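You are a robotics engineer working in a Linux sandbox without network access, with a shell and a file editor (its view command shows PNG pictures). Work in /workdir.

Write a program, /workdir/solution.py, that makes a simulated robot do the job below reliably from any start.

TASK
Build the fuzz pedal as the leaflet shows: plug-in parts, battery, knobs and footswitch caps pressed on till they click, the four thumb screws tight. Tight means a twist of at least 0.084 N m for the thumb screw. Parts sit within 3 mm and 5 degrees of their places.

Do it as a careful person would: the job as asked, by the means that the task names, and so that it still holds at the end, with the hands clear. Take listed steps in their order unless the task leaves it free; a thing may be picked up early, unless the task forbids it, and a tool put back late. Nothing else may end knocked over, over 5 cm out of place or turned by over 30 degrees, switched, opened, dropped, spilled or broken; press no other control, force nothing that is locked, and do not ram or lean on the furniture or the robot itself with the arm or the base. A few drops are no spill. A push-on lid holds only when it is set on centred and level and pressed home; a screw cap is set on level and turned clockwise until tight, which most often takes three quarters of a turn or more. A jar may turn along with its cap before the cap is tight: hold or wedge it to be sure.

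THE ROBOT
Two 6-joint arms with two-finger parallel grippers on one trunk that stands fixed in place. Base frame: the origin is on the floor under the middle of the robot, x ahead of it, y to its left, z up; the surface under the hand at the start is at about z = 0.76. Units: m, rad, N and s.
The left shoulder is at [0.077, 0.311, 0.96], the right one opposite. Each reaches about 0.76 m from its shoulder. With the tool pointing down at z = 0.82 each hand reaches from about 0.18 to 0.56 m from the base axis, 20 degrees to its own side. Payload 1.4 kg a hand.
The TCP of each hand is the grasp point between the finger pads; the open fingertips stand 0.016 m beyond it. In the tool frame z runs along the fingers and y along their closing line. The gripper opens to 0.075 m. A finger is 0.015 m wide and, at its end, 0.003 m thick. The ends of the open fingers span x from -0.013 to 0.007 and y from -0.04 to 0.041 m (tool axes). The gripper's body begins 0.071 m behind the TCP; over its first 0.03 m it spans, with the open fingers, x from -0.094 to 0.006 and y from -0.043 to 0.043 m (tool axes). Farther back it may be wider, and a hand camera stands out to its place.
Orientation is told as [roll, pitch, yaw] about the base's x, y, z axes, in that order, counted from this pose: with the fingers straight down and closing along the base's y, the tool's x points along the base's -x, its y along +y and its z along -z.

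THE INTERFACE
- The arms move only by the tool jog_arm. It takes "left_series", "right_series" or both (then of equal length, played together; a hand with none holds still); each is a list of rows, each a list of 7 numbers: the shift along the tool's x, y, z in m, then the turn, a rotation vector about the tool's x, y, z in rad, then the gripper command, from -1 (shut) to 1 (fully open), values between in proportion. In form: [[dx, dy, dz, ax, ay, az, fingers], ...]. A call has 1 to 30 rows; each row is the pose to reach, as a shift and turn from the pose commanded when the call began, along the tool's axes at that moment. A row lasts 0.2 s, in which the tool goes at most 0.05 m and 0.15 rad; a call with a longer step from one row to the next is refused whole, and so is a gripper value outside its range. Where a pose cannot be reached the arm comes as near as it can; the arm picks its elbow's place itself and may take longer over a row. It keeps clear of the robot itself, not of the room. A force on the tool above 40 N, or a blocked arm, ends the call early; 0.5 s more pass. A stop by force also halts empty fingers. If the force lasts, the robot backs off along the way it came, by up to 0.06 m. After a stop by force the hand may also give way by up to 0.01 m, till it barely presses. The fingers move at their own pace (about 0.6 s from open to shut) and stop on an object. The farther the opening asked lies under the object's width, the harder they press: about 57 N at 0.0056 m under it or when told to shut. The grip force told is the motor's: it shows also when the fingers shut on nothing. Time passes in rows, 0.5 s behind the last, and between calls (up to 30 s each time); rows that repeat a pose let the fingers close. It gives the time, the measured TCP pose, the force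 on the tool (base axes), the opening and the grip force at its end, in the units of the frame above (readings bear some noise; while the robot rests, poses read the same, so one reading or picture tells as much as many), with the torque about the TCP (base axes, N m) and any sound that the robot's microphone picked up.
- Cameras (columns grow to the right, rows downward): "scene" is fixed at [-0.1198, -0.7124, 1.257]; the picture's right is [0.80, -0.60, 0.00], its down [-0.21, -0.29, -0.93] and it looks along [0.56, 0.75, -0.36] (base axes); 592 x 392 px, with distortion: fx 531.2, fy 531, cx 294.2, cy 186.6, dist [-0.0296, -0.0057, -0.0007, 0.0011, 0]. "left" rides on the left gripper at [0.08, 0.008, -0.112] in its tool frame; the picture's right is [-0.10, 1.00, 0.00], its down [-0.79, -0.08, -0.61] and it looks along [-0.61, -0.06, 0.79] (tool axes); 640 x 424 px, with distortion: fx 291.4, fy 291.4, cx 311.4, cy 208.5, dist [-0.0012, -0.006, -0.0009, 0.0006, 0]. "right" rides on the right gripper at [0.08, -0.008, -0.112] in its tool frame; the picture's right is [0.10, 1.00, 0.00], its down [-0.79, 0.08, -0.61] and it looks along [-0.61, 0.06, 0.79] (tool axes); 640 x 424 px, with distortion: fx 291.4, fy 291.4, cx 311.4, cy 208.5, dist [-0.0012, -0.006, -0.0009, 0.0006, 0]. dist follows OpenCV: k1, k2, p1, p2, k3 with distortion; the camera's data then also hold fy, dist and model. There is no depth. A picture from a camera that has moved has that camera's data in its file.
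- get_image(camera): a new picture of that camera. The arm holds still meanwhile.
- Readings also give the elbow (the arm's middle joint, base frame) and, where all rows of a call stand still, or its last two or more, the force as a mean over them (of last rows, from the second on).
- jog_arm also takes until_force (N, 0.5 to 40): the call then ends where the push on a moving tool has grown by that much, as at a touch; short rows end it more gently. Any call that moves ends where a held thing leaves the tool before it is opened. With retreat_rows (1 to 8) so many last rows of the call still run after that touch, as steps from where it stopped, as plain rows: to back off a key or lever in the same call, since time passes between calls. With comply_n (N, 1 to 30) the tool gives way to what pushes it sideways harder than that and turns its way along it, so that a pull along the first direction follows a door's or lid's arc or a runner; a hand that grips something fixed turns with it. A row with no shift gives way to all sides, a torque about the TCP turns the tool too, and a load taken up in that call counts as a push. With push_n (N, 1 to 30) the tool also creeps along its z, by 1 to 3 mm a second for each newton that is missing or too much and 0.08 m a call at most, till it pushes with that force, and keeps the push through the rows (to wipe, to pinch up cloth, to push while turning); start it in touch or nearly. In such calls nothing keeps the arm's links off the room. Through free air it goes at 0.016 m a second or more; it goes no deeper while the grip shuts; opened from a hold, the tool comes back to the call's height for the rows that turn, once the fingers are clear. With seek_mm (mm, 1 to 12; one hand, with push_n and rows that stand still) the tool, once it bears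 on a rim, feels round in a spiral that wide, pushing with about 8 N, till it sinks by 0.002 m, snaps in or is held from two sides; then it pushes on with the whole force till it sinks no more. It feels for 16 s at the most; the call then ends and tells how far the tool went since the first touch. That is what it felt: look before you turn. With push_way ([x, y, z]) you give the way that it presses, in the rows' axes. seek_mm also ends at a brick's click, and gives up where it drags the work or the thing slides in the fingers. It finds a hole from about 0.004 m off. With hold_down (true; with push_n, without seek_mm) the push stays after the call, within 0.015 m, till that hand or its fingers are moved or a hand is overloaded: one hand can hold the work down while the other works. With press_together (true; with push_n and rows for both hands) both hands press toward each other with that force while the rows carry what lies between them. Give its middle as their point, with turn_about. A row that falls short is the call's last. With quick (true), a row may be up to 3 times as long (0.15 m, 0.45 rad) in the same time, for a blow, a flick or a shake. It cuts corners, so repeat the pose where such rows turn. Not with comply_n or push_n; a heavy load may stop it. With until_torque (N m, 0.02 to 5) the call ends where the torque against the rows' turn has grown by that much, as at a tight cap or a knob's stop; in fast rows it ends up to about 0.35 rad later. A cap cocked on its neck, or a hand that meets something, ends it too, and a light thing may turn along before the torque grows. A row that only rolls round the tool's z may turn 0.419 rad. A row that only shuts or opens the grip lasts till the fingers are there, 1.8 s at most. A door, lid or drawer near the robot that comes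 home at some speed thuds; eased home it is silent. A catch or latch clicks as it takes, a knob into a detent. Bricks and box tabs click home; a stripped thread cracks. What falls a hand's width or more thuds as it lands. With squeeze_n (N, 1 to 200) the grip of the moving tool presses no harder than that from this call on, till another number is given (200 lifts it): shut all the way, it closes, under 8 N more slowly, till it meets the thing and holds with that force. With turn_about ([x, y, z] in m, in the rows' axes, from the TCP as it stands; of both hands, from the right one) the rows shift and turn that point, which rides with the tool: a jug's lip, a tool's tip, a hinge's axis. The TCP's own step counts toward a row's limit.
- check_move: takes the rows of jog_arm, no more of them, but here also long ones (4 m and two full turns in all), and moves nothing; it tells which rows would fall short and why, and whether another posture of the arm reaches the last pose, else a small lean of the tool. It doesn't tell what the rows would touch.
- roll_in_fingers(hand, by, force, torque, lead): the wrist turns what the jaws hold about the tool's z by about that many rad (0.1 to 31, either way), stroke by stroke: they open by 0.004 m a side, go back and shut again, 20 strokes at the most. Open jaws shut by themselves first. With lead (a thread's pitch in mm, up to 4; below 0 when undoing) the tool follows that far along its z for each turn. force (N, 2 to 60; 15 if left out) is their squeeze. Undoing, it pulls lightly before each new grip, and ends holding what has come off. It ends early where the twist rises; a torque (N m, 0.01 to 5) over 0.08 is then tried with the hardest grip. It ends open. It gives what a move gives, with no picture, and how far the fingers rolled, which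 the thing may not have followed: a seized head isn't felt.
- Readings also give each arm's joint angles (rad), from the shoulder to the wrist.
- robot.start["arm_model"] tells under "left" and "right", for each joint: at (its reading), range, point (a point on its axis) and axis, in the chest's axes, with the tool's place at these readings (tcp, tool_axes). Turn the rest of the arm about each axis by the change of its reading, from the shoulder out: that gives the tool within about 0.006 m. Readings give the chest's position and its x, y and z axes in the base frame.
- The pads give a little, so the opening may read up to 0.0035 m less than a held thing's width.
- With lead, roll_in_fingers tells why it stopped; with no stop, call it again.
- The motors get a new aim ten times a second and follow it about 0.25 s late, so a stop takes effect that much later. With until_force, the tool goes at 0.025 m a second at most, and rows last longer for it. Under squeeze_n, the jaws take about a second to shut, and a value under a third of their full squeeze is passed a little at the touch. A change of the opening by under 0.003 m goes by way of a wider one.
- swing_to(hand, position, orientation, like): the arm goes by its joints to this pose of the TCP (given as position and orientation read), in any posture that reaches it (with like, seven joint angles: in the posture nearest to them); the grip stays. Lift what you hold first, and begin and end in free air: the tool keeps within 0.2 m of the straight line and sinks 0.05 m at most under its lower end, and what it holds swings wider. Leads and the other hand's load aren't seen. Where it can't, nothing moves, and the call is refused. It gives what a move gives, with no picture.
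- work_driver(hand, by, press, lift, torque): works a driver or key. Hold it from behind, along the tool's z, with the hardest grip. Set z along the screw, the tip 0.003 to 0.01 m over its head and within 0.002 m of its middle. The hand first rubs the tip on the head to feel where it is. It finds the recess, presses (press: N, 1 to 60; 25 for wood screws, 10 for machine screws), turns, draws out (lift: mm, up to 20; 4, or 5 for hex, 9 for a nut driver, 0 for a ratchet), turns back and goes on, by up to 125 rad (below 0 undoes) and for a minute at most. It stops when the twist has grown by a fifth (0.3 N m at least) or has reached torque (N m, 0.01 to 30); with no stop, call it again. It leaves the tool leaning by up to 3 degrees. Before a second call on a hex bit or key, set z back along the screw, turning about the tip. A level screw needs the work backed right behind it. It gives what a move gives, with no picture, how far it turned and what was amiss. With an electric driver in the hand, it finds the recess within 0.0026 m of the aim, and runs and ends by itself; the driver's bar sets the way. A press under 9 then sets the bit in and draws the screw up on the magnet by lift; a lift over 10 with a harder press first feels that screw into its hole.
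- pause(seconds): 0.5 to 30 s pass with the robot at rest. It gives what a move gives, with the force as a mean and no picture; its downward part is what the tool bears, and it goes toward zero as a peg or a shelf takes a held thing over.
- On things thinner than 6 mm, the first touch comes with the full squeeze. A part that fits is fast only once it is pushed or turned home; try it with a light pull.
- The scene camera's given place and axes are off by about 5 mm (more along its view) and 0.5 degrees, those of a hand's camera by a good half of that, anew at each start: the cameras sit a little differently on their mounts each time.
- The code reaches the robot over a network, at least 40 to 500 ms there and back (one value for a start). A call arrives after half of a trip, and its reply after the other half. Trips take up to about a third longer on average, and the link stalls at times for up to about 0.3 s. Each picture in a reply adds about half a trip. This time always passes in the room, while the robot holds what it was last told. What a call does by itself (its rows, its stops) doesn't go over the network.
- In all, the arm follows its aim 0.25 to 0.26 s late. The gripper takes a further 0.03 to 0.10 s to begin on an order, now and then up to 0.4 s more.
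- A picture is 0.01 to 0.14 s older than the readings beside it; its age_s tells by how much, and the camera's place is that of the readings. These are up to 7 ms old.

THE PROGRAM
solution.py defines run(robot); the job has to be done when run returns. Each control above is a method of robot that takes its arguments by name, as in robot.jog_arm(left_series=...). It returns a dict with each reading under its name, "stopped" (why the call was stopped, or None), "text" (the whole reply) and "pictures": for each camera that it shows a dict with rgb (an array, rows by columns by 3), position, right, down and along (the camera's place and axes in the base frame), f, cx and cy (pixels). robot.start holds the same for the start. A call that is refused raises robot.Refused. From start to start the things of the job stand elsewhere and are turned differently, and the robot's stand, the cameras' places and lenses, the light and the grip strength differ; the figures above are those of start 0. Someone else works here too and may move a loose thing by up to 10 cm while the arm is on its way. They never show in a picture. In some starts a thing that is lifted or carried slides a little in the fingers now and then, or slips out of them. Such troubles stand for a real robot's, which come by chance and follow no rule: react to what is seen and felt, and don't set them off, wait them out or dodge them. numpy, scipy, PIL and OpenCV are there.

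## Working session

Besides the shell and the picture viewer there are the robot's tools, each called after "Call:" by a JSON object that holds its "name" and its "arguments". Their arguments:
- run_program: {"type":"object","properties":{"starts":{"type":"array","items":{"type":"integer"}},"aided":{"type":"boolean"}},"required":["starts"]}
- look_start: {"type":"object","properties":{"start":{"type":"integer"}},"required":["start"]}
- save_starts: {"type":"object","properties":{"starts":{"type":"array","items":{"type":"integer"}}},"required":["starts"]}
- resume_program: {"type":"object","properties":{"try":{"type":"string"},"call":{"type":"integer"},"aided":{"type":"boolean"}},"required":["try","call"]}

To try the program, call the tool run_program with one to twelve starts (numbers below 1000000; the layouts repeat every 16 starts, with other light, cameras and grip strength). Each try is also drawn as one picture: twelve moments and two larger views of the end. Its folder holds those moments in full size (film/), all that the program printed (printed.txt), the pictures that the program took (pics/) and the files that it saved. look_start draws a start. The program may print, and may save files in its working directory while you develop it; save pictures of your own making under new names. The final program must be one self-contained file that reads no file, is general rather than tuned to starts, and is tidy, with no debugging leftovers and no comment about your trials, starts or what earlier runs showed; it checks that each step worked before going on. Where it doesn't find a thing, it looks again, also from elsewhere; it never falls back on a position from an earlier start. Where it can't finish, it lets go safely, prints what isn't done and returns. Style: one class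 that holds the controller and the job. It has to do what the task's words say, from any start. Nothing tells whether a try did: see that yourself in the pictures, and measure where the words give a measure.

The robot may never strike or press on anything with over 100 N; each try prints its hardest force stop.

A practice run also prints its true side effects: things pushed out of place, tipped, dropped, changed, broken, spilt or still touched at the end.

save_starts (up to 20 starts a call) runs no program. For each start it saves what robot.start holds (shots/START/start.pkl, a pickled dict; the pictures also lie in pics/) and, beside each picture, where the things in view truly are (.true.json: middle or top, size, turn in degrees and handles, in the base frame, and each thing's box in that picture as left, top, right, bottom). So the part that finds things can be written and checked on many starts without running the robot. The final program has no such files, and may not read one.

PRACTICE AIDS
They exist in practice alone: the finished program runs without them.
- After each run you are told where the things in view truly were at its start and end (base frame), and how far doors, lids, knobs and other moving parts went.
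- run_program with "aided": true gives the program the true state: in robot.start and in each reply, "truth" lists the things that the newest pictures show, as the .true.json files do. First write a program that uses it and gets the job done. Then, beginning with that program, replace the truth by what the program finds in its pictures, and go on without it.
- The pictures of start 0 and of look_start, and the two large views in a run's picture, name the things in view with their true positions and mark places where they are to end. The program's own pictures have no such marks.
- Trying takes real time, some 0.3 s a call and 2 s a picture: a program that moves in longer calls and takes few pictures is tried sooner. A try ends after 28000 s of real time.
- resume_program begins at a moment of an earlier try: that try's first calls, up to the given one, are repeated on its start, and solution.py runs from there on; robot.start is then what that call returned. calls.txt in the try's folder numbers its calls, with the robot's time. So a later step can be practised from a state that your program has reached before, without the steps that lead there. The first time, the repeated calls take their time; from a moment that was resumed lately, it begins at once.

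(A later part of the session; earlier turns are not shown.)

```bash
cd /workdir; cat src/g_handle.py
```

```text
    # ------------------------------------------------------------ planning

    def height_maps(self, left_out=None):
        """The heights of what stands on the table, widened and raised by each of the margins."""
        heights = np.full(MAP_SIZE, self.table.pose[2, 3], np.float32)
        solids = [apply(thing.pose, corners) for thing in self.others(left_out) if thing.parent.name != "hand"
                  for corners in thing.shape.corners]
        solids += [apply(hand.tray.pose, NEIGHBOURS * (1, np.sign(hand.arm.base[1]), 1)) for hand in self.hands
                   if hand.tray.pose is not None] + [hand.arm.base + COLUMN for hand in self.hands]
        for points in sorted(solids, key=lambda each: each[:, 2].max()):
            outline = cv2.convexHull(((points[:, 1::-1] - MAP_CORNER[::-1]) / MM * 8).astype(np.int32))
            cv2.fillConvexPoly(heights, outline, float(points[:, 2].max()), shift=3)
        discs = [np.hypot(*np.mgrid[-7:8, -7:8]) <= side for side, _ in MARGINS]
        return np.array([cv2.dilate(heights, disc.astype(np.uint8)) + below * MM for disc, (_, below) in zip(discs, MARGINS)])

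    def rate(self, hand, tools, openings, maps):
        """How well the arm can hold each of these poses of the tool; minus infinity where it cannot."""
        def gaps(poses, points, margins):
            x, y, z = np.moveaxis(poses[:, :3].astype(np.float32) @ np.c_[points, np.ones(len(points))].T.astype(np.float32), 1, 0)
            rows, columns = (np.clip((each - start) / MM + 0.5, 0, size - 1).astype(np.int32)
                             for each, start, size in zip((x, y), MAP_CORNER, MAP_SIZE))
            return [z - maps[margin, rows, columns] for margin in margins]

        room = joint_room(hand.arm, joints_for(hand.arm, tools))
        lean = np.arccos(np.clip(-tools[:, 2, 2], -1, 1)) / DEG
        scores = np.where(room > 0.07, np.minimum(room / 0.3, 1) - np.abs(tools[:, 2, 1]) * 3 - np.square(lean / 60), -np.inf)
        openings = np.broadcast_to(openings, scores.shape)
        for opening in np.unique(openings):
            points = np.vstack([gripper_points(round(opening / MM)), apply(hand.camera.local, hand.camera.shape.skin[::3])])
            margins = np.digitize(-points[:, 2], (2 * MM, 50 * MM))
            for share in (slice(None, None, 23), slice(None)):
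                chosen = np.nonzero((openings == opening) & (scores > -np.inf))[0]
                for index in np.array_split(chosen, len(chosen) // 1500 + 1):
                    needed, wanted = gaps(tools[index], points[share], (margins[share], margins[share] + 1))
                    scores[index[(needed < 0).any(1)]] = -np.inf
                    if share.step is None:
                        scores[index] += sum(0.3 * (wanted[:, margins == each] > 0).all(1) for each in range(3))
        return scores

    def rate_places(self, hand, grips, chosen, places, maps, room, open_maps=None):
        """For each of a thing's places and each chosen grip, how well the hand holds it there, with that room to open."""
        scores = np.full((len(places), len(grips.poses)), -np.inf)
        for place, row in zip(places, scores):
            rises = place[2, :3] @ grips.poses[:, :3, 1:3]
            which = np.nonzero(chosen & (np.abs(rises[:, 0]) < 0.45) & (rises[:, 1] < -0.5))[0]
            if len(which):
                tools, widths = place @ grips.poses[which], grips.widths[which]
                rates = self.rate(hand, tools, np.minimum(widths + room, WIDEST), maps if open_maps is None else open_maps)
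                good = np.isfinite(rates)
                row[which[good]] = (rates[good] + self.rate(hand, shifted(tools[good], -UP * MM), widths[good] - MM, maps)) / 2
        return scores

    def rests(self, hand, thing, near, turns):
        """Poses with these turns in which the thing stands on a bare patch near that point, if there is one."""
        deck = hand.tray if near[0] > 0.45 else self.table
        heights = self.height_maps(thing)[0] - deck.pose[2, 3]
        spots = np.array(list(itertools.product(np.arange(-0.03, 0.035, 0.005), np.arange(-0.12, 0.125, 0.005))))
        cells = tuple(((spots + near * np.sign(hand.arm.base[:2]) - MAP_CORNER) / MM).astype(int).T)
        bare, borne = (cv2.distanceTransform(each.astype(np.uint8), cv2.DIST_L2, 3)[cells] * MM - thing.shape.reach
                       for each in (heights < 2.5 * MM, heights > -2.5 * MM))
        worth = np.where((bare > 0) & (borne > 0), 3 * np.minimum(bare, 0.07) - np.abs(spots) @ (2, 1), -np.inf)
        spot = np.r_[spots[worth.argmax()] + near * np.sign(hand.arm.base[:2]), deck.pose[2, 3]]
        return [frame(spot - np.r_[each[:2] @ thing.shape.middle, (thing.shape.skin @ each[2]).min()], each)
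                for each in turns if np.isfinite(worth).any()]

    def plan(self, hand, thing, goals):
        """A grip with which the thing can be taken to one of the goals, or else to a rest on the way there."""
        grips, maps, pointed = grips_for(thing.name), self.height_maps(thing), thing.name == "knob"
        starts = shifted(thing.pose, UP * 0.5 * MM) @ grips.spins
        for room, open_maps in ((9 * MM, self.height_maps()), (6 * MM, maps), (3 * MM, maps)):
            taking = self.rate_places(hand, grips, True, starts, maps, room, open_maps) + grips.firmness
            if np.isfinite(taking).any():
                break
        else:
            raise Setback(f"the {thing.name} lies where it cannot be gripped")
        places = (np.array(goals)[:, None] @ grips.spins).reshape(-1, 4, 4)
        upright = grips.poses[:, 2, 2] < -np.cos(25 * DEG if pointed else MOST_LEAN)
        leaving = self.rate_places(hand, grips, upright, places, maps, 5 * MM)
        scores = leaving + (taking if pointed else taking.max(0))
        direct = np.isfinite(scores).any()
        if not direct:
            turns = [about_z(yaw * DEG) for yaw in range(0, 360, 20)]
            lying = [] if thing.name in DECKS else [each for each in resting_turns(thing.name) if abs(each[2, 2]) < 0.5]
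            turns += lying + [each @ about_z(np.pi) for each in lying if len(grips.spins) > 1]
            places = [place for near in RESTS for place in self.rests(hand, thing, near, turns)]
            holds = self.rate_places(hand, grips, grips.firmness > -0.7, places, maps, 9 * MM) + grips.firmness - 4
            leaving = leaving.max(0)
            for regrip in range(3):
                onward = (holds + leaving).max(1, keepdims=True)
                leaving = np.maximum(leaving, (holds + onward).max(0))
            scores = taking.max(0) + holds + onward
        if not np.isfinite(scores).any():
            raise Setback(f"no grip takes the {thing.name} where it is to go")
        place, index = np.unravel_index(scores.argmax(), scores.shape)
        spin = grips.spins[place if direct and pointed else taking[:, index].argmax()]
        return Record(tool=spin @ grips.poses[index], width=grips.widths[index], contact=apply(spin, grips.contacts[index]),
                      room=room, direct=direct, place=places[place] @ inverse(spin))

    def viewpoints(self, hand, thing, count, skip=0):
        """Poses of the tool from which its camera sees the thing well, each from another side, but for the best few."""
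        point = apply(thing.pose, thing.shape.middle)
        bearings, leans, distances, dips = np.reshape(np.meshgrid(
            np.arange(-90, 91, 15) * DEG, np.arange(0, 41, 8) * DEG, np.arange(0.13, 0.25, 0.015) + thing.shape.reach / 2, (0, 0.35)), (4, -1))
        rotations = leaning(np.arctan2(*(point - hand.arm.base)[1::-1]) + 0 * leans, leans) @ about_z(-bearings)
        sights = (rotations @ about_y(dips) @ SIGHT_LINE)
        eyes = point - sights * distances[:, None]
        tools = frame(eyes - rotations @ hand.mount[:3, 3], rotations)
        usable = np.isfinite(self.rate(hand, shifted(tools, -12 * MM * UP), WIDEST, self.height_maps()))
        tools, eyes, sights, worth = tools[usable], eyes[usable], sights[usable], 1 / distances[usable]
        points = apply(thing.pose, thing.shape.skin[::len(thing.shape.skin) // 20 + 1])
        for other in self.others(thing):
            back = inverse(other.pose)
            if np.linalg.norm(apply(other.pose, other.shape.middle) - point) < other.shape.reach + 0.06:
                worth *= [1.02 - hidden_by(other.shape, apply(back, points), eye).mean() for eye in apply(back, eyes)]
        chosen = []
        for _ in range(min(skip + count, len(tools))):
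            chosen.append(np.argmax(worth * (0.4 - sights[:, 2])))
            worth *= ramp(np.linalg.norm(sights - sights[chosen[-1]], axis=1), 0, 0.9)
        return sorted(tools[chosen[skip:]], key=lambda tool: np.linalg.norm(step_between(hand.pose, tool)[3:]))

    # ------------------------------------------------------------ handling

    def inspect(self, hand, thing):
        """Looks at a small loose thing from close by and works out afresh how it rests; tells whether it is there."""
        point, views = apply(thing.pose, thing.shape.middle), []
        for attempt in range(2):
            views += self.tour(hand, self.viewpoints(hand, thing, 3, len(views)))
            fits = self.candidates(thing, views, point[:2], [0.006 + thing.shape.reach / 2] * 2, [thing.pose])
            if not fits or fits[0].merit < LEAST_MERIT / 2:
                return False
            best = fits[0]
            rivals = [fit.merit for fit in fits if fit.pose[:3, 2] @ best.pose[:3, 2] < 0.8]
            if best.merit > max(SURE_MERIT, max(rivals, default=0) + 5):
                break
        if best.merit < LEAST_MERIT or best.tinted < LEAST_TINTED or best.support < LEAST_SUPPORT - 0.13:
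            return False
        self.put(thing, self.table, best.pose, best.doubt + doubt(5, 0.3, 0, 20))
        self.level(thing)
        self.take_in(views[-1], thing, best)
        return thing.name != "knob" or tilt_of(thing.pose) > 60 * DEG or self.read_pointer(thing, views)

    def level(self, thing):
        """Where a thing is all but flat on the ground, takes it to be just so."""
        up = thing.pose[2, :3]
        flat = unit(up * (np.abs(up) > 0.11))
        pose = thing.pose @ frame(thing.shape.middle, turn(np.cross(flat, up))) @ frame(-thing.shape.middle)
        fall = self.ground(apply(pose, [thing.shape.middle]), thing)[0] - apply(pose, thing.shape.skin)[:, 2].min()
        if abs(fall) < 1.5 * MM and abs(flat[2]) % 0.999 < 0.002:
            self.put(thing, self.table, shifted(pose, UP * fall), doubt(5, 0.5, 0.5, 20))

    def tour(self, hand, tools, *things):
        """Takes a picture from each of these poses of the tool."""
        views = []
        for tool in tools:
            self.travel(hand, tool, WIDEST)
            self.look(hand, *things)
            views.append(self.views[-1])
        return views

    def grip(self, hand, thing, grip):
        """Closes the fingers on the thing."""
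        opening = min(grip.width + grip.room, WIDEST)
        tool = thing.pose @ grip.tool
        rise = apply(thing.pose, grip.contact)[2] + 16 * MM - apply(tool, (0, 0, FINGER_END * MM))[2]
        self.travel(hand, shifted(tool, UP * rise), opening)
        if not self.look(hand, thing) and thing.name in DECKS:
            raise Setback(f"the {thing.name} is not where it was")
        self.settle(hand, shifted(thing.pose @ grip.tool, UP * rise), np.r_[[MM] * 2, 3 * MM, [2 * DEG] * 3])
        self.glide(hand, shifted(thing.pose @ grip.tool, UP * MM), pace=0.004)
        self.settle(hand, thing.pose @ grip.tool, np.r_[[0.6 * MM] * 3, [1.5 * DEG] * 3], apply(inverse(grip.tool), grip.contact))
        self.jog(hand, [hand.command], 0.0, squeeze_n=FULL_SQUEEZE)
        if not -4 * MM < hand.width - grip.width < 0.5 * MM:
            thing.tilt = 90 * DEG * (tilt_of(thing.pose) < 45 * DEG)
            raise Setback(f"the fingers did not close on the {thing.name}")
        local = inverse(hand.pose) @ thing.pose
        closing, contact = local[:3, :3] @ grip.tool[:3, 1], apply(local, grip.contact)
        if HANDLES[thing.name][0][2] == "round" and abs(grip.tool[2, 1]) < 0.5:
            closing = unit(np.array([0, 1, 0]) - local[1, 2] * local[:3, 2])
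        local = frame(contact * [1, 0, 1], turn(np.cross(closing, (0, 1, 0))) @ local[:3, :3]) @ frame(-grip.contact)
        self.put(thing, hand, hand.pose @ local, PINCH_DOUBT, grip.contact)
        hand.held, hand.held_width = thing, hand.width

    def let_go(self, hand, base):
        """Opens the fingers a little and lifts them clear; the thing now rides on the base."""
        thing = hand.held
        self.relax(hand)
        self.attach(thing, base)
        self.loosen(thing, doubt(0.7, 1, 2, 2))
        hand.held = None
        self.relax(hand, min(hand.width + 7 * MM, WIDEST))
        self.glide(hand, shifted(hand.pose, UP * 0.02), pace=0.005)

    def lift(self, hand, height=0.03):
        self.glide(hand, shifted(hand.pose, UP * height), pace=0.005, learning=0)
        self.check_hold(hand)

    def check_hold(self, hand):
        """Looks how the thing sits in the fingers now; a small one counts as slid only where the picture is plain."""
        thing = hand.held
        if hand.width < hand.held_width - 2.5 * MM:
            raise Setback(f"the {thing.name} has slipped out of the fingers")
        self.look(hand)
        view = self.views[-1]
        if thing.name in DECKS:
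            self.loosen(thing, doubt(0.2, 0.6, 1, 0.5))
            self.measure(view, thing)
            return
        lever = carried(thing.pose[:3, 3] - apply(hand.pose, thing.pivot), hand.pose[:3, :3])
        sights = [(view, self.blockers(view, thing, thing.pose[:3, 3]))]
        kept, slid = (match(sights, thing.shape, thing.pose, lever @ spread @ lever.T) for spread in (PINCH_DOUBT, SLIDE_DOUBT))
        if kept.support < 0.3 and slid.support > 0.52 and slid.merit > kept.merit + 6:
            self.put(thing, hand, thing.pose, SLIDE_DOUBT, apply(inverse(thing.local), thing.pivot))
            self.take_in(view, thing, slid)
        if thing.name == "knob" and tilt_of(thing.pose) < 30 * DEG:
            self.read_pointer(thing, [view])

    def set_down(self, hand, place):
        """Leaves the held thing at this place on the table."""
        thing = hand.held
        self.travel(hand, shifted(place, UP * 8 * MM) @ inverse(thing.local))
        self.check_hold(hand)
        self.glide(hand, shifted(place, -UP * 2 * MM) @ inverse(thing.local), pace=0.002, learning=0)
        self.let_go(hand, self.table)
        thing.tilt = tilt_of(place)

    # ------------------------------------------------------------ fitting

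    @staticmethod
    def miss(seat, thing):
        return step_between(seat.base.pose @ seat.place, thing.pose)

    @staticmethod
    def hold_over(hand, seat, rise, offset=(0, 0)):
        """The tool's pose that has the held thing that high over its seat."""
        return shifted(seat.base.pose @ seat.place, (*offset, rise)) @ inverse(hand.held.local)

    def line_up(self, hand, seat, rise, offset=(0, 0)):
        """Brings the held thing to that height over its seat, as exactly as the arm can."""
        goal = self.hold_over(hand, seat, rise, offset)
        tolerance = np.r_[0.35 * MM, 0.35 * MM, 0.7 * MM, 1.2 * DEG, 1.2 * DEG, seat.play * DEG]
        if np.linalg.norm(step_between(hand.pose, goal)[:3]) > 2.5 * MM:
            self.glide(hand, goal, pace=0.004)
        self.settle(hand, goal, tolerance, hand.held.local[:3, 3])

    def aim(self, hand):
        """Looks at the held part and tells whether the pedal shows where it was."""
        self.check_hold(hand)
        return any(self.views[-1].fits.get(id(thing), Record(taken=False)).taken for thing in self.known(*LANDMARKS)
                   if thing is self.pedal or thing.parent is self.pedal)

    def enter(self, hand, seat):
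        """Brings the held part over its seat and lowers it past each rim on the way in."""
        self.clicked = False
        self.travel(hand, self.hold_over(hand, seat, seat.rims[0] + 12 * MM))
        if not self.aim(hand):
            raise Setback("the pedal is not where it was")
        self.line_up(hand, seat, seat.rims[0] + 4 * MM)
        for rim in seat.rims:
            self.pass_rim(hand, seat, rim)

    def pass_rim(self, hand, seat, rim):
        """Lowers the held part and presses it in; where it meets the rim at that height, it tries again close by."""
        thing = hand.held
        for offset in PECKS:
            self.aim(hand)
            stuck = self.miss(seat, thing)[2] < rim - MM
            if not stuck:
                self.line_up(hand, seat, rim + 1.8 * MM, offset)
            self.glide(hand, self.hold_over(hand, seat, rim - 4 * MM, offset), pace=0.001, learning=0)
            if self.miss(seat, thing)[2] > rim - seat.bite:
                self.press(hand, thing.pose[:3, 3], seat.nudges)
            if not self.clicked and (stuck or self.miss(seat, thing)[2] < rim - seat.bite):
                if not seat.forces:
                    return
                self.glide(hand, shifted(hand.pose, -UP * (self.miss(seat, thing)[2] + 2 * MM)), pace=0.002, learning=0)
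                self.press(hand, thing.pose[:3, 3], seat.forces)
            if self.clicked or stuck:
                return
            self.glide(hand, shifted(hand.pose, UP * 4 * MM), pace=0.002, learning=0)
        raise Setback(f"the {thing.name} does not go in")

    def press(self, hand, point, forces):
        """Presses down on the point with each of the forces in turn, till there is a click, and eases off."""
        for force in forces:
            if self.clicked or self.push(hand, point, -np.outer([force - 2, force, force], UP))["stopped"]:
                break
        self.push(hand, point, -np.outer([8, 8, 1, 1] if self.clicked else [1, 1], UP))

    def press_home(self, hand, seat):
        """Presses with the shut fingertips on a part that is in its seat but has not clicked."""
        thing = seat.thing
        top = apply(thing.pose, (0, 0, thing.shape.high[2]))
        yaws, leans = np.reshape(np.meshgrid(np.arange(0, 360, 15) * DEG, np.arange(0, 21, 5) * DEG), (2, -1))
        tools = frame(top, leaning(yaws, leans)) @ frame(-FINGERTIPS)
        tool = tools[self.rate(hand, shifted(tools, -2 * MM * UP), 0.0, self.height_maps(thing)).argmax()]
        self.travel(hand, shifted(tool, UP * 8 * MM), 0.0)
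        self.look(hand)
        tool = shifted(tool, apply(thing.pose, (0, 0, thing.shape.high[2])) - top)
        self.settle(hand, shifted(tool, UP * 3 * MM), np.r_[[0.6 * MM] * 2, MM, [3 * DEG] * 3], FINGERTIPS)
        self.glide(hand, shifted(tool, -UP * 2 * MM), pace=0.002, learning=0)
        self.press(hand, apply(hand.pose, FINGERTIPS), [*seat.forces, 34])
        self.glide(hand, shifted(hand.pose, UP * 0.02), pace=0.005)
        return self.clicked
```

```bash
cd /workdir; cat src/e_find.py src/f_move.py
```

```text
    # ------------------------------------------------------------ finding

    def ground(self, points, thing=None):
        """The height of the table, tray, floor or plate that lies under each point."""
        heights = np.full(len(points), self.table.pose[2, 3])
        for deck in self.known(*DECKS):
            if deck is not thing and deck.parent.name != "hand":
                top = deck.shape.corners[0].max(0)
                local = apply(inverse(deck.pose), np.c_[points[:, :2], heights * 0 + deck.pose[2, 3]])
                over = (np.abs(local[:, :2]) < top[:2] + MM).all(1)
                heights[over] = np.maximum(heights[over], deck.pose[2, 3] + top[2] - local[over, 2])
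        return heights

    def free_tints(self, view, thing):
        """The thing's colours in the view, but for what the gripper and known things account for."""
        hidden = silhouette(view, view.gripper, view.pose @ view.tool, 4)
        tints, any_tint = {}, 0
        for colour in dict.fromkeys(filter(None, thing.shape.colours[:1 if thing.name in DECKS else None])):
            free = ~hidden
            for other in self.others(thing):
                if colour == "silver" and "tray" not in other.name:
                    free &= ~silhouette(view, other.shape, other.pose, 3)
                elif colour in other.shape.colours:
                    free &= ~silhouette(view, other.shape, other.pose, 2, colour)
            tints[colour] = tint(view, colour) * free
            any_tint += tint(view, "sheen" if colour == "silver" else colour) * free * (colour != "pins")
        return Record(view=view, hidden=hidden, tints=tints, any_tint=any_tint)

    def spots(self, thing, pictures, middle, half, count):
        """The places in an area where the views agree most on the thing's colour."""
        xs, ys = (np.arange(-each, each, 2 * MM) + centre for centre, each in zip(middle, half))
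        grid = np.stack(np.meshgrid(xs, ys, [0.0], indexing="ij"), -1)[:, :, 0]
        ground = self.ground(grid.reshape(-1, 3), thing).reshape(grid.shape[:2])
        size, votes = thing.shape.reach / (2 * MM), []
        for rise in (5 * MM, thing.shape.high[2] - 3 * MM):
            grid[..., 2] = ground + rise
            total, voters = np.zeros((2, *grid.shape[:2]), np.float32)
            for picture in pictures:
                pixels = project(picture.view, grid)
                free = sample((~picture.hidden).astype(np.float32), pixels)
                total += free * np.log(sample(cv2.blur(picture.any_tint, (3, 3)), pixels) + 0.1)
                voters += free
            votes.append(cv2.GaussianBlur(np.exp((total - 0.7) / (voters + 0.3)), (0, 0), size / 3))
        grid[..., 2] = ground + 7 * MM
        votes = np.maximum(*votes)
        peaks = (votes == cv2.dilate(votes, np.ones((int(size) // 2 * 2 + 1,) * 2))) & (votes > 0.13)
        return grid[peaks][np.argsort(-votes[peaks])[:count]]

    def rough_poses(self, thing, pictures, sights, spot, slack):
        """The likeliest of the ways in which the thing may rest near the spot, upright and otherwise."""
        shape = thing.shape
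        steps = np.array([(x, y, z, 0, 0, 0) for x, y in itertools.product(np.arange(-slack, slack + MM / 2, MM), repeat=2)
                          for z in (-0.7 * MM, 0.7 * MM, 4 * MM)])
        coloured = [(colour, corners * 0.7 + corners.mean(0) * 0.3)
                    for colour, corners in zip(shape.colours[:2], shape.corners) if colour]
        rated = []
        for rotation in resting_turns(thing.name):
            pose = frame(spot - rotation @ np.vstack([corners for _, corners in coloured]).mean(0), rotation)
            pose[2, 3] += self.ground(spot[None], thing)[0] - apply(pose, shape.skin)[:, 2].min()
            scores = -np.abs(steps[:, 2]) / MM * 0.5
            for picture, (view, blockers) in zip(pictures, sights):
                marks = seen_marks(view, shape, pose, blockers)
                if len(marks.index) > 5:
                    scores = scores + (edge_agreement(marks, spot, steps, 1.5 * (thing.name == "battery")) - 0.15) @ lone_share(marks)
                    for colour, corners in coloured:
                        pixels = project(view, apply(pose, corners) + steps[:, None, :3])
                        scores = scores + (sample(picture.tints[colour], pixels).mean(1) - 0.3) * len(marks.index) / 5
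            rated.append((-scores.max(), nudged(pose, steps[scores.argmax()])))
        poses = [pose for _, pose in sorted(rated, key=lambda pair: pair[0])]
        return [pose for pose in poses if pose[2, 2] > 0.99][:2] + [pose for pose in poses[:5] if pose[2, 2] < 0.99][:3]

    @staticmethod
    def colour_merit(thing, pose, pictures):
        """How well the pose covers the thing's colours and nothing else, and the share that has them."""
        merit, area, tinted = 0.0, 1e-6, 0.0
        for picture in pictures:
            scale = picture.view.focal[0] / np.linalg.norm(pose[:3, 3] - picture.view.pose[:3, 3]) * thing.shape.reach
            labels = painted(picture.view, thing.shape, pose)
            ring = (cv2.dilate(labels, np.ones((13, 13))) > 0) & (cv2.dilate(labels, np.ones((3, 3))) == 0)
            for number, colour in enumerate(thing.shape.colours, 1):
                if colour is None or not ring.any():
                    continue
                covered = picture.tints[colour][(labels == number) & ~picture.hidden]
                least, most, weight = COLOUR_WORTH.get(colour, (0.3, 0.9, 1))
                least = max(least, tint(picture.view, colour)[ring].mean())
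                worth = (np.minimum(covered, most) - least).sum() * weight
                merit += worth / scale ** 2 * len(thing.shape.points) / 4
                area, tinted = area + len(covered), tinted + covered.sum()
        return merit, tinted / area

    @staticmethod
    def backdrop(sights, spot):
        """The marks of known things about the spot, and how well they show there: nothing can stand before those."""
        steps = np.array([(x, y, 0, 0, 0, 0) for x, y in itertools.product(np.arange(-3, 4) * 0.5 * MM, repeat=2)])
        found = []
        for view, blockers in sights:
            for shape, pose, _ in blockers[1:]:
                marks = seen_marks(view, shape, pose, blockers[:1])
                marks = seen_marks(view, shape, pose, [], index=marks.index[np.linalg.norm(marks.points - spot, axis=1) < 0.03])
                if len(marks.index):
                    merits = (edge_agreement(marks, spot, steps, 0) - 0.35) * lone_share(marks)
                    found.append((view.pose[:3, 3], marks.points, np.maximum(merits[merits.sum(1).argmax()], 0)))
        return found

    def candidates(self, thing, views, middle, half, guesses=()):
        """Poses in the area, or near the guesses, at which the views show the thing; the best come first."""
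        pictures = [self.free_tints(view, thing) for view in views]
        spots = self.spots(thing, pictures, middle, half, 9 if thing.name in ("transistor", "chip") else 4)
        found = []
        for spot, guess in [(spot, None) for spot in spots] + [(apply(pose, thing.shape.middle), pose) for pose in guesses]:
            near = [picture for picture in pictures if inside(picture.view, project(picture.view, spot), 12)]
            near = sorted(near, key=lambda picture: np.linalg.norm(spot - picture.view.pose[:3, 3])
                          + picture.hidden[tuple(project(picture.view, spot).astype(int)[::-1])])[:6]
            if not near:
                continue
            sights = [(picture.view, self.blockers(picture.view, thing, spot)) for picture in near]
            backdrop = self.backdrop(sights, spot)
            slack = (9 if thing.name in ("chip", "battery") else 6) * MM
            for pose in self.rough_poses(thing, near, sights, spot, slack) if guess is None else [guess]:
                resting = apply(pose, thing.shape.skin)[:, 2].min() < self.ground(spot[None], thing)[0] + MM
                for covariance in [doubt(0.8, 1.2, 7, 7)] + [doubt(0.6, 0.5, 0.7, 6)] * int(resting):
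                    fit = match(sights, thing.shape, pose, covariance + doubt(1.5 * (guess is not None), 0, 0, 0))
                    merit, fit.tinted = self.colour_merit(thing, fit.pose, near)
                    back = inverse(fit.pose)
                    merit -= sum(merits @ hidden_by(thing.shape, apply(back, points), apply(back, eye), -MM)
                                 for eye, points, merits in backdrop)
                    fit.merit = (fit.merit + merit + self.likeliness(thing, fit.pose)) / np.sqrt(len(near))
                    fit.doubt = covariance
                    if fit.count > 14:
                        found.append(fit)
        return sorted(found, key=lambda fit: -fit.merit)

    def likeliness(self, thing, pose):
        """A bonus for a pose at rest with the tilt that is expected, and a fine for one within other things."""
        points = apply(pose, thing.shape.skin)
        height = (points[:, 2] - self.ground(points, thing)).min()
        askew = min(np.linalg.norm(np.abs(pose[2, :3]) - np.abs(rotation[2])) for rotation in resting_turns(thing.name))
        gaps = [gap_between(other.shape, other.pose, thing.shape, pose, 2 * MM) for other in self.others(thing)
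                if other.name not in DECKS]
        propped = min(gaps, default=1) < 2 * MM or any(
            clearance(tray.shape, apply(inverse(tray.pose), points[points[:, 2] > tray.pose[2, 3] + 3 * MM]), 2 * MM) < 2 * MM
            for tray in self.known("parts tray"))
        loose = max(ramp(abs(height), MM, 3 * MM), ramp(askew, 3 * DEG, 9 * DEG))
        return BONUS * ((abs(tilt_of(pose) - thing.tilt) < 25 * DEG) - loose * (1 if propped else 3)
                        - 20 * ramp(-min([height, *gaps]), 1.5 * MM, 3.5 * MM))

    def find_outline(self, thing, views, middle, half, yaws):
        """Finds one of the large things, which all lie about level, by its outline."""
        level = frame((*middle, self.table.pose[2, 3] + DECKS[thing.name]))
        rows = self.dependence(views[-1], level[:3, 3]) - self.dependence(self.table, level[:3, 3])
        spreads = np.sqrt(np.diag(rows @ self.covariance @ rows.T))
        plate = thing.shape.colours[0] is not None
        askew = 0.05 if not plate else 0.2 if thing.pose is None else 4
        rough = len(views) == 1 and (plate or spreads[2] > 4 * MM)
        xs, ys = (np.arange(-each, each + MM, (5 if len(views) == 1 else 3) * MM) for each in half)
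        zs = (-0.025, 0, 0.025) if rough else (0,) if len(views) == 1 else np.linspace(-2, 2, 7) * spreads[2]
        steps = np.array([(x, y, z, 0, 0, 0) for x in xs for y in ys for z in zs])
        picture = self.free_tints(views[-1], thing) if plate else None
        rated = []
        for yaw in yaws:
            pose, scores = level @ frame(rotation=about_z(yaw)), np.zeros(len(steps))
            for view in views:
                marks = seen_marks(view, thing.shape, pose, [], bold=True, margin=-200)
                if len(marks.index):
                    scores += edge_agreement(marks, pose[:3, 3], steps, 6 if rough else 3).sum(1)
                    for share, worth in ((0.85, 1), (1.2, -1)) * plate:
                        pixels = project(view, apply(pose, thing.shape.points[marks.index[::3]] * share) + steps[:, None, :3])
                        scores += sample(picture.any_tint, pixels).sum(1) * worth * 2
            rated += [(scores[index], nudged(pose, steps[index])) for index in np.argsort(-scores)[:2]]
        covariance = doubt(4, spreads[2] / MM * 0.7 + 0.7 + 6 * plate, spreads[3:5].max() / DEG + 0.2 + askew + plate, 3.5)
        fits = [match([(view, self.blockers(view, thing, pose[:3, 3])) for view in views], thing.shape, pose, covariance)
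                for _, pose in sorted(rated, key=lambda pair: -pair[0])[:10 if plate else 5]]
        fit = max(fits, key=lambda each: each.merit)
        if fit.count < 60 or fit.support < LEAST_SUPPORT + (-0.06 if plate else 0.03):
            return False
        self.put(thing, self.table, frame((*fit.pose[:2, 3], level[2, 3]), about_z(yaw_of(fit.pose))),
                 doubt(100, 15 if plate else 0.3, askew, 20))
        if thing.name not in LANDMARKS:
            fit.information, fit.pull = fit.information / 20, fit.pull / 20
        self.take_in(views[-1], thing, fit)
        return True

    def read_pointer(self, knob, views):
        """Turns the knob's estimate till its x axis runs along the dark line on its top; tells whether that shows."""
        radii, asides = np.linspace(3.2, 7.8, 11) * MM, np.arange(-10, 11) * 0.2 * MM
        lines = np.array(list(itertools.product(radii, np.arange(-17, 18) * 0.2 * MM, knob.shape.high[2:])))

        def darkness(view, yaws):
            light = np.log(sample(view.rgb, project(view, apply(knob.pose, lines @ about_z(-yaws)))).mean(2) + 8)
            light = light.reshape(len(yaws), len(radii), -1)
            return np.minimum(light[..., :-14], light[..., 14:]) - light[..., 7:-7]

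        yaws = np.arange(360) * DEG
        scores = sum((darkness(view, yaws).mean(1) * np.exp(-0.5 * np.square(asides / (1.5 * MM)))).max(1) for view in views)
        if scores.max() < 0.08 * len(views):
            return False
        yaw = yaws[[scores.argmax()]]
        for attempt in range(4):
            dark = np.maximum([darkness(view, yaw)[0] for view in views], 0)
            weights = np.square(dark) * (np.abs(asides - asides[dark.sum(1).argmax(1), None, None]) < 0.9 * MM) + 1e-9
            shares = weights.sum(2)
            along = radii - (shares @ radii / shares.sum(1))[:, None]
            yaw = yaw + (weights @ asides * along).sum() / (shares * along ** 2).sum()
        knob.anchor = knob.anchor @ frame(rotation=about_z(yaw[0]))
        self.refresh()
        return True

    # ------------------------------------------------------------ moving
    # Goals are true poses of the tool. Each motor is sent past its goal by a lead, which its friction eats up.

    def reading_at(self, hand, pose):
        true = joints_for(hand.arm, pose)
        return true - self.joint_errors(hand, true) @ self.estimate[hand.slot]

    def jog(self, hand, commands, opening=None, **options):
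        """Sends the motors through these poses, as they read them, and gives the last reply."""
        hand.opening = hand.opening if opening is None else opening
        grip = float(np.clip(2 * hand.opening / WIDEST - 1, -1, 1))
        poses = []
        for start, end in zip([hand.command, *commands], commands):
            step = step_between(start, end)
            count = int(max(np.linalg.norm(step[:3]) / 0.048, np.linalg.norm(step[3:]) / 0.145)) + 1
            poses += list(nudged(start, np.outer(np.arange(1, count + 1) / count, step)))
        while poses:
            chunk, poses = poses[:30], poses[30:]
            rows = [[*step_between(np.eye(4), inverse(hand.command) @ pose).tolist(), grip] for pose in chunk]
            reply = self.robot.jog_arm(**{hand.side + "_series": rows}, **options)
            self.note(reply)
            hand.command = chunk[-1]
            if reply["stopped"] or "push_n" in options or "out of reach" in reply["text"]:
                hand.adrift = True
                break
        return reply

    def follow(self, hand, readings, opening=None, least=LEAST_JOINT_STEP, learning=0.3, **options):
        """Leads the joints through these readings; after a move in free air it learns the lead that they needed."""
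        if hand.adrift:
            self.regain(hand)
        commands, here, ways, run = [], hand.joints, np.zeros(6, int), np.zeros(6)
        for reading in readings:
            step = np.where(np.abs(reading - here) > least, reading - here, 0)
            run = np.where(run * step < 0, 0, run) + step
            here, ways = here + step, np.sign(run).astype(int)
            lead = np.choose(ways + 1, [hand.lead[0], hand.lead.mean(0), hand.lead[1]])
            commands.append(tool_pose(hand.arm, here + lead))
        hand.trail = np.where(ways, here - run, hand.joints)
        reply = self.jog(hand, commands + commands[-1:] * 2, opening, **options)
        if not hand.adrift:
            for joint in np.nonzero(np.abs(run) > LEAST_JOINT_STEP / 2)[0]:
                surplus = np.clip(hand.joints[joint] - here[joint], -JOINT_FRICTION[joint], JOINT_FRICTION[joint])
                hand.lead[(ways[joint] + 1) // 2, joint] -= learning * surplus
        return reply

    def glide(self, hand, goal, opening=None, pace=0.012, **options):
        """Takes the tool straight to the goal, by that much a row."""
        step = step_between(hand.pose, goal)
        count = int(max(np.linalg.norm(step[:3]) / pace, np.linalg.norm(step[3:]) / (5 * pace))) + 1
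        poses = nudged(hand.pose, np.outer(np.arange(1, count + 1) / count, step))
        return self.follow(hand, [self.reading_at(hand, pose) for pose in poses], opening, **options)

    def settle(self, hand, goal, tolerance, point=None):
        """Brings a point that rides on the tool to where the goal has it, moving as few joints as will do."""
        choices = np.array(list(itertools.product((0.0, 1.0), repeat=6)))
        for attempt in range(7):
            spot = apply(hand.pose, (0, 0, 0) if point is None else point)
            miss = carried(spot - hand.pose[:3, 3]) @ step_between(hand.pose, goal) / tolerance
            rates = arm_jacobian(hand.arm, hand.true, spot) / tolerance[:, None] * choices[:, None]
            steps = np.linalg.pinv(rates, 1e-3) @ miss
            costs = (np.square(miss - (rates @ steps[..., None])[..., 0]).sum(1)
                     + np.square(rates * LEAST_JOINT_STEP).sum(axis=(1, 2)))
            if np.abs(miss).max() < 1:
                return True
            step = steps[1:][costs[1:].argmin()]
            self.follow(hand, [hand.joints + step], least=1e-5, learning=0.7)
        return False

    def bodies(self, hand, pose):
        """The shapes that move with the hand, each with its pose when the tool has this one."""
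        riders = [thing for thing in self.things if thing.pose is not None and thing.parent is hand]
        return [(hand.shape, pose)] + [(thing.shape, pose @ thing.local) for thing in riders]

    def lowest(self, hand, pose):
        return min(apply(place, np.vstack(shape.corners))[:, 2].min() for shape, place in self.bodies(hand, pose))

    def raised(self, hand, pose):
        """The pose lifted over everything on the table, and drawn in as far as the arm's reach asks."""
        pose = shifted(pose, UP * max(self.table.pose[2, 3] + HEADROOM - self.lowest(hand, pose), 0))
        while joints_for(hand.arm, pose)[2] < 0.35:
            pose = shifted(pose, unit((hand.arm.base - pose[:3, 3]) * [1, 1, 0]) * 3 * MM)
        return pose

    def travel(self, hand, goal, opening=None):
        """Takes the tool to the goal by way of free air, once the other hand is out of the way."""
        other = self.right if hand is self.left else self.left
        self.park(other)
        self.fly(hand, goal, opening)

    def fly(self, hand, goal, opening=None):
        """Lifts the tool, sets the fingers up there, crosses over and comes down on the goal."""
        def rise(low, high, shares):
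            step = step_between(low, high)
            return [nudged(low, step * share) for share in shares if step[2] > 4 * MM]

        start, end = (joints_for(hand.arm, self.raised(hand, pose)) for pose in (hand.pose, goal))
        span = np.linalg.norm(step_between(hand.pose, goal)[:3]) / 0.035
        shares = np.linspace(0, 1, int(max(span, np.abs(end - start).max() / 0.12)) + 2)
        across = [self.raised(hand, tool_pose(hand.arm, start + (end - start) * share)) for share in shares]
        up = rise(hand.pose, across[0], (0.1, 0.3, 0.6, 0.9, 1))
        down = rise(goal, across[-1], (0.9, 0.6, 0.35, 0.15, 0.05)) + [goal]
        legs = [(up + across + down, None)] if opening in (None, hand.opening) else [(up, None), (across + down, opening)]
        for poses, width in legs:
            if poses and self.follow(hand, [self.reading_at(hand, pose) for pose in poses], width)["stopped"]:
                raise Setback(f"the {hand.side} arm was stopped on its way")

    def regain(self, hand):
        """After a call that moved the tool by itself: tells the motors afresh where it is to be."""
        read = hand.read
        angles = Rotation.from_matrix(read[:3, :3] @ TOOL_DOWN).as_euler("xyz")
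        self.note(self.robot.swing_to(hand=hand.side, position=read[:3, 3].tolist(), orientation=angles.tolist(), like=hand.motors))
        hand.command, hand.adrift = read, False

    def relax(self, hand, opening=None):
        """Takes the load off the joints where they are."""
        return self.follow(hand, [hand.joints], opening)

    def push(self, hand, point, forces):
        """Leans on the point, where the tool is in touch, with each of these forces in turn."""
        if hand.adrift:
            self.regain(hand)
        give = arm_jacobian(hand.arm, hand.true, point)[:3].T / JOINT_STIFFNESS[:, None]
        return self.jog(hand, [tool_pose(hand.arm, hand.joints + hand.lead.mean(0) + give @ force) for force in forces])

    def park(self, hand):
        rest = frame(hand.arm.base + (0.24, np.sign(hand.arm.base[1]) * 0.1, 0), TOOL_DOWN)
        if np.linalg.norm(rest[:3, 3] - hand.pose[:3, 3]) > 0.1:
            self.fly(hand, rest)

    def viewpoint(self, hand, point, bearing=0.0, distance=0.16, lean=0.0):
        """A pose in free air from which the camera sees the point between the fingers, turned by the bearing."""
        azimuth = np.arctan2(*(point - hand.arm.base)[1::-1])
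        for lean in np.arange(lean, 46 * DEG, 2 * DEG):
            rotation = leaning(azimuth, lean) @ about_z(-bearing)
            sight = rotation @ SIGHT_LINE
            pose = frame(point - sight * distance - rotation @ hand.mount[:3, 3], rotation)
            pose = shifted(pose, sight * max(self.table.pose[2, 3] + HEADROOM - self.lowest(hand, pose), 0) / sight[2])
            if joint_room(hand.arm, joints_for(hand.arm, pose)) > 0.06:
                return pose
        return self.raised(hand, pose)
```

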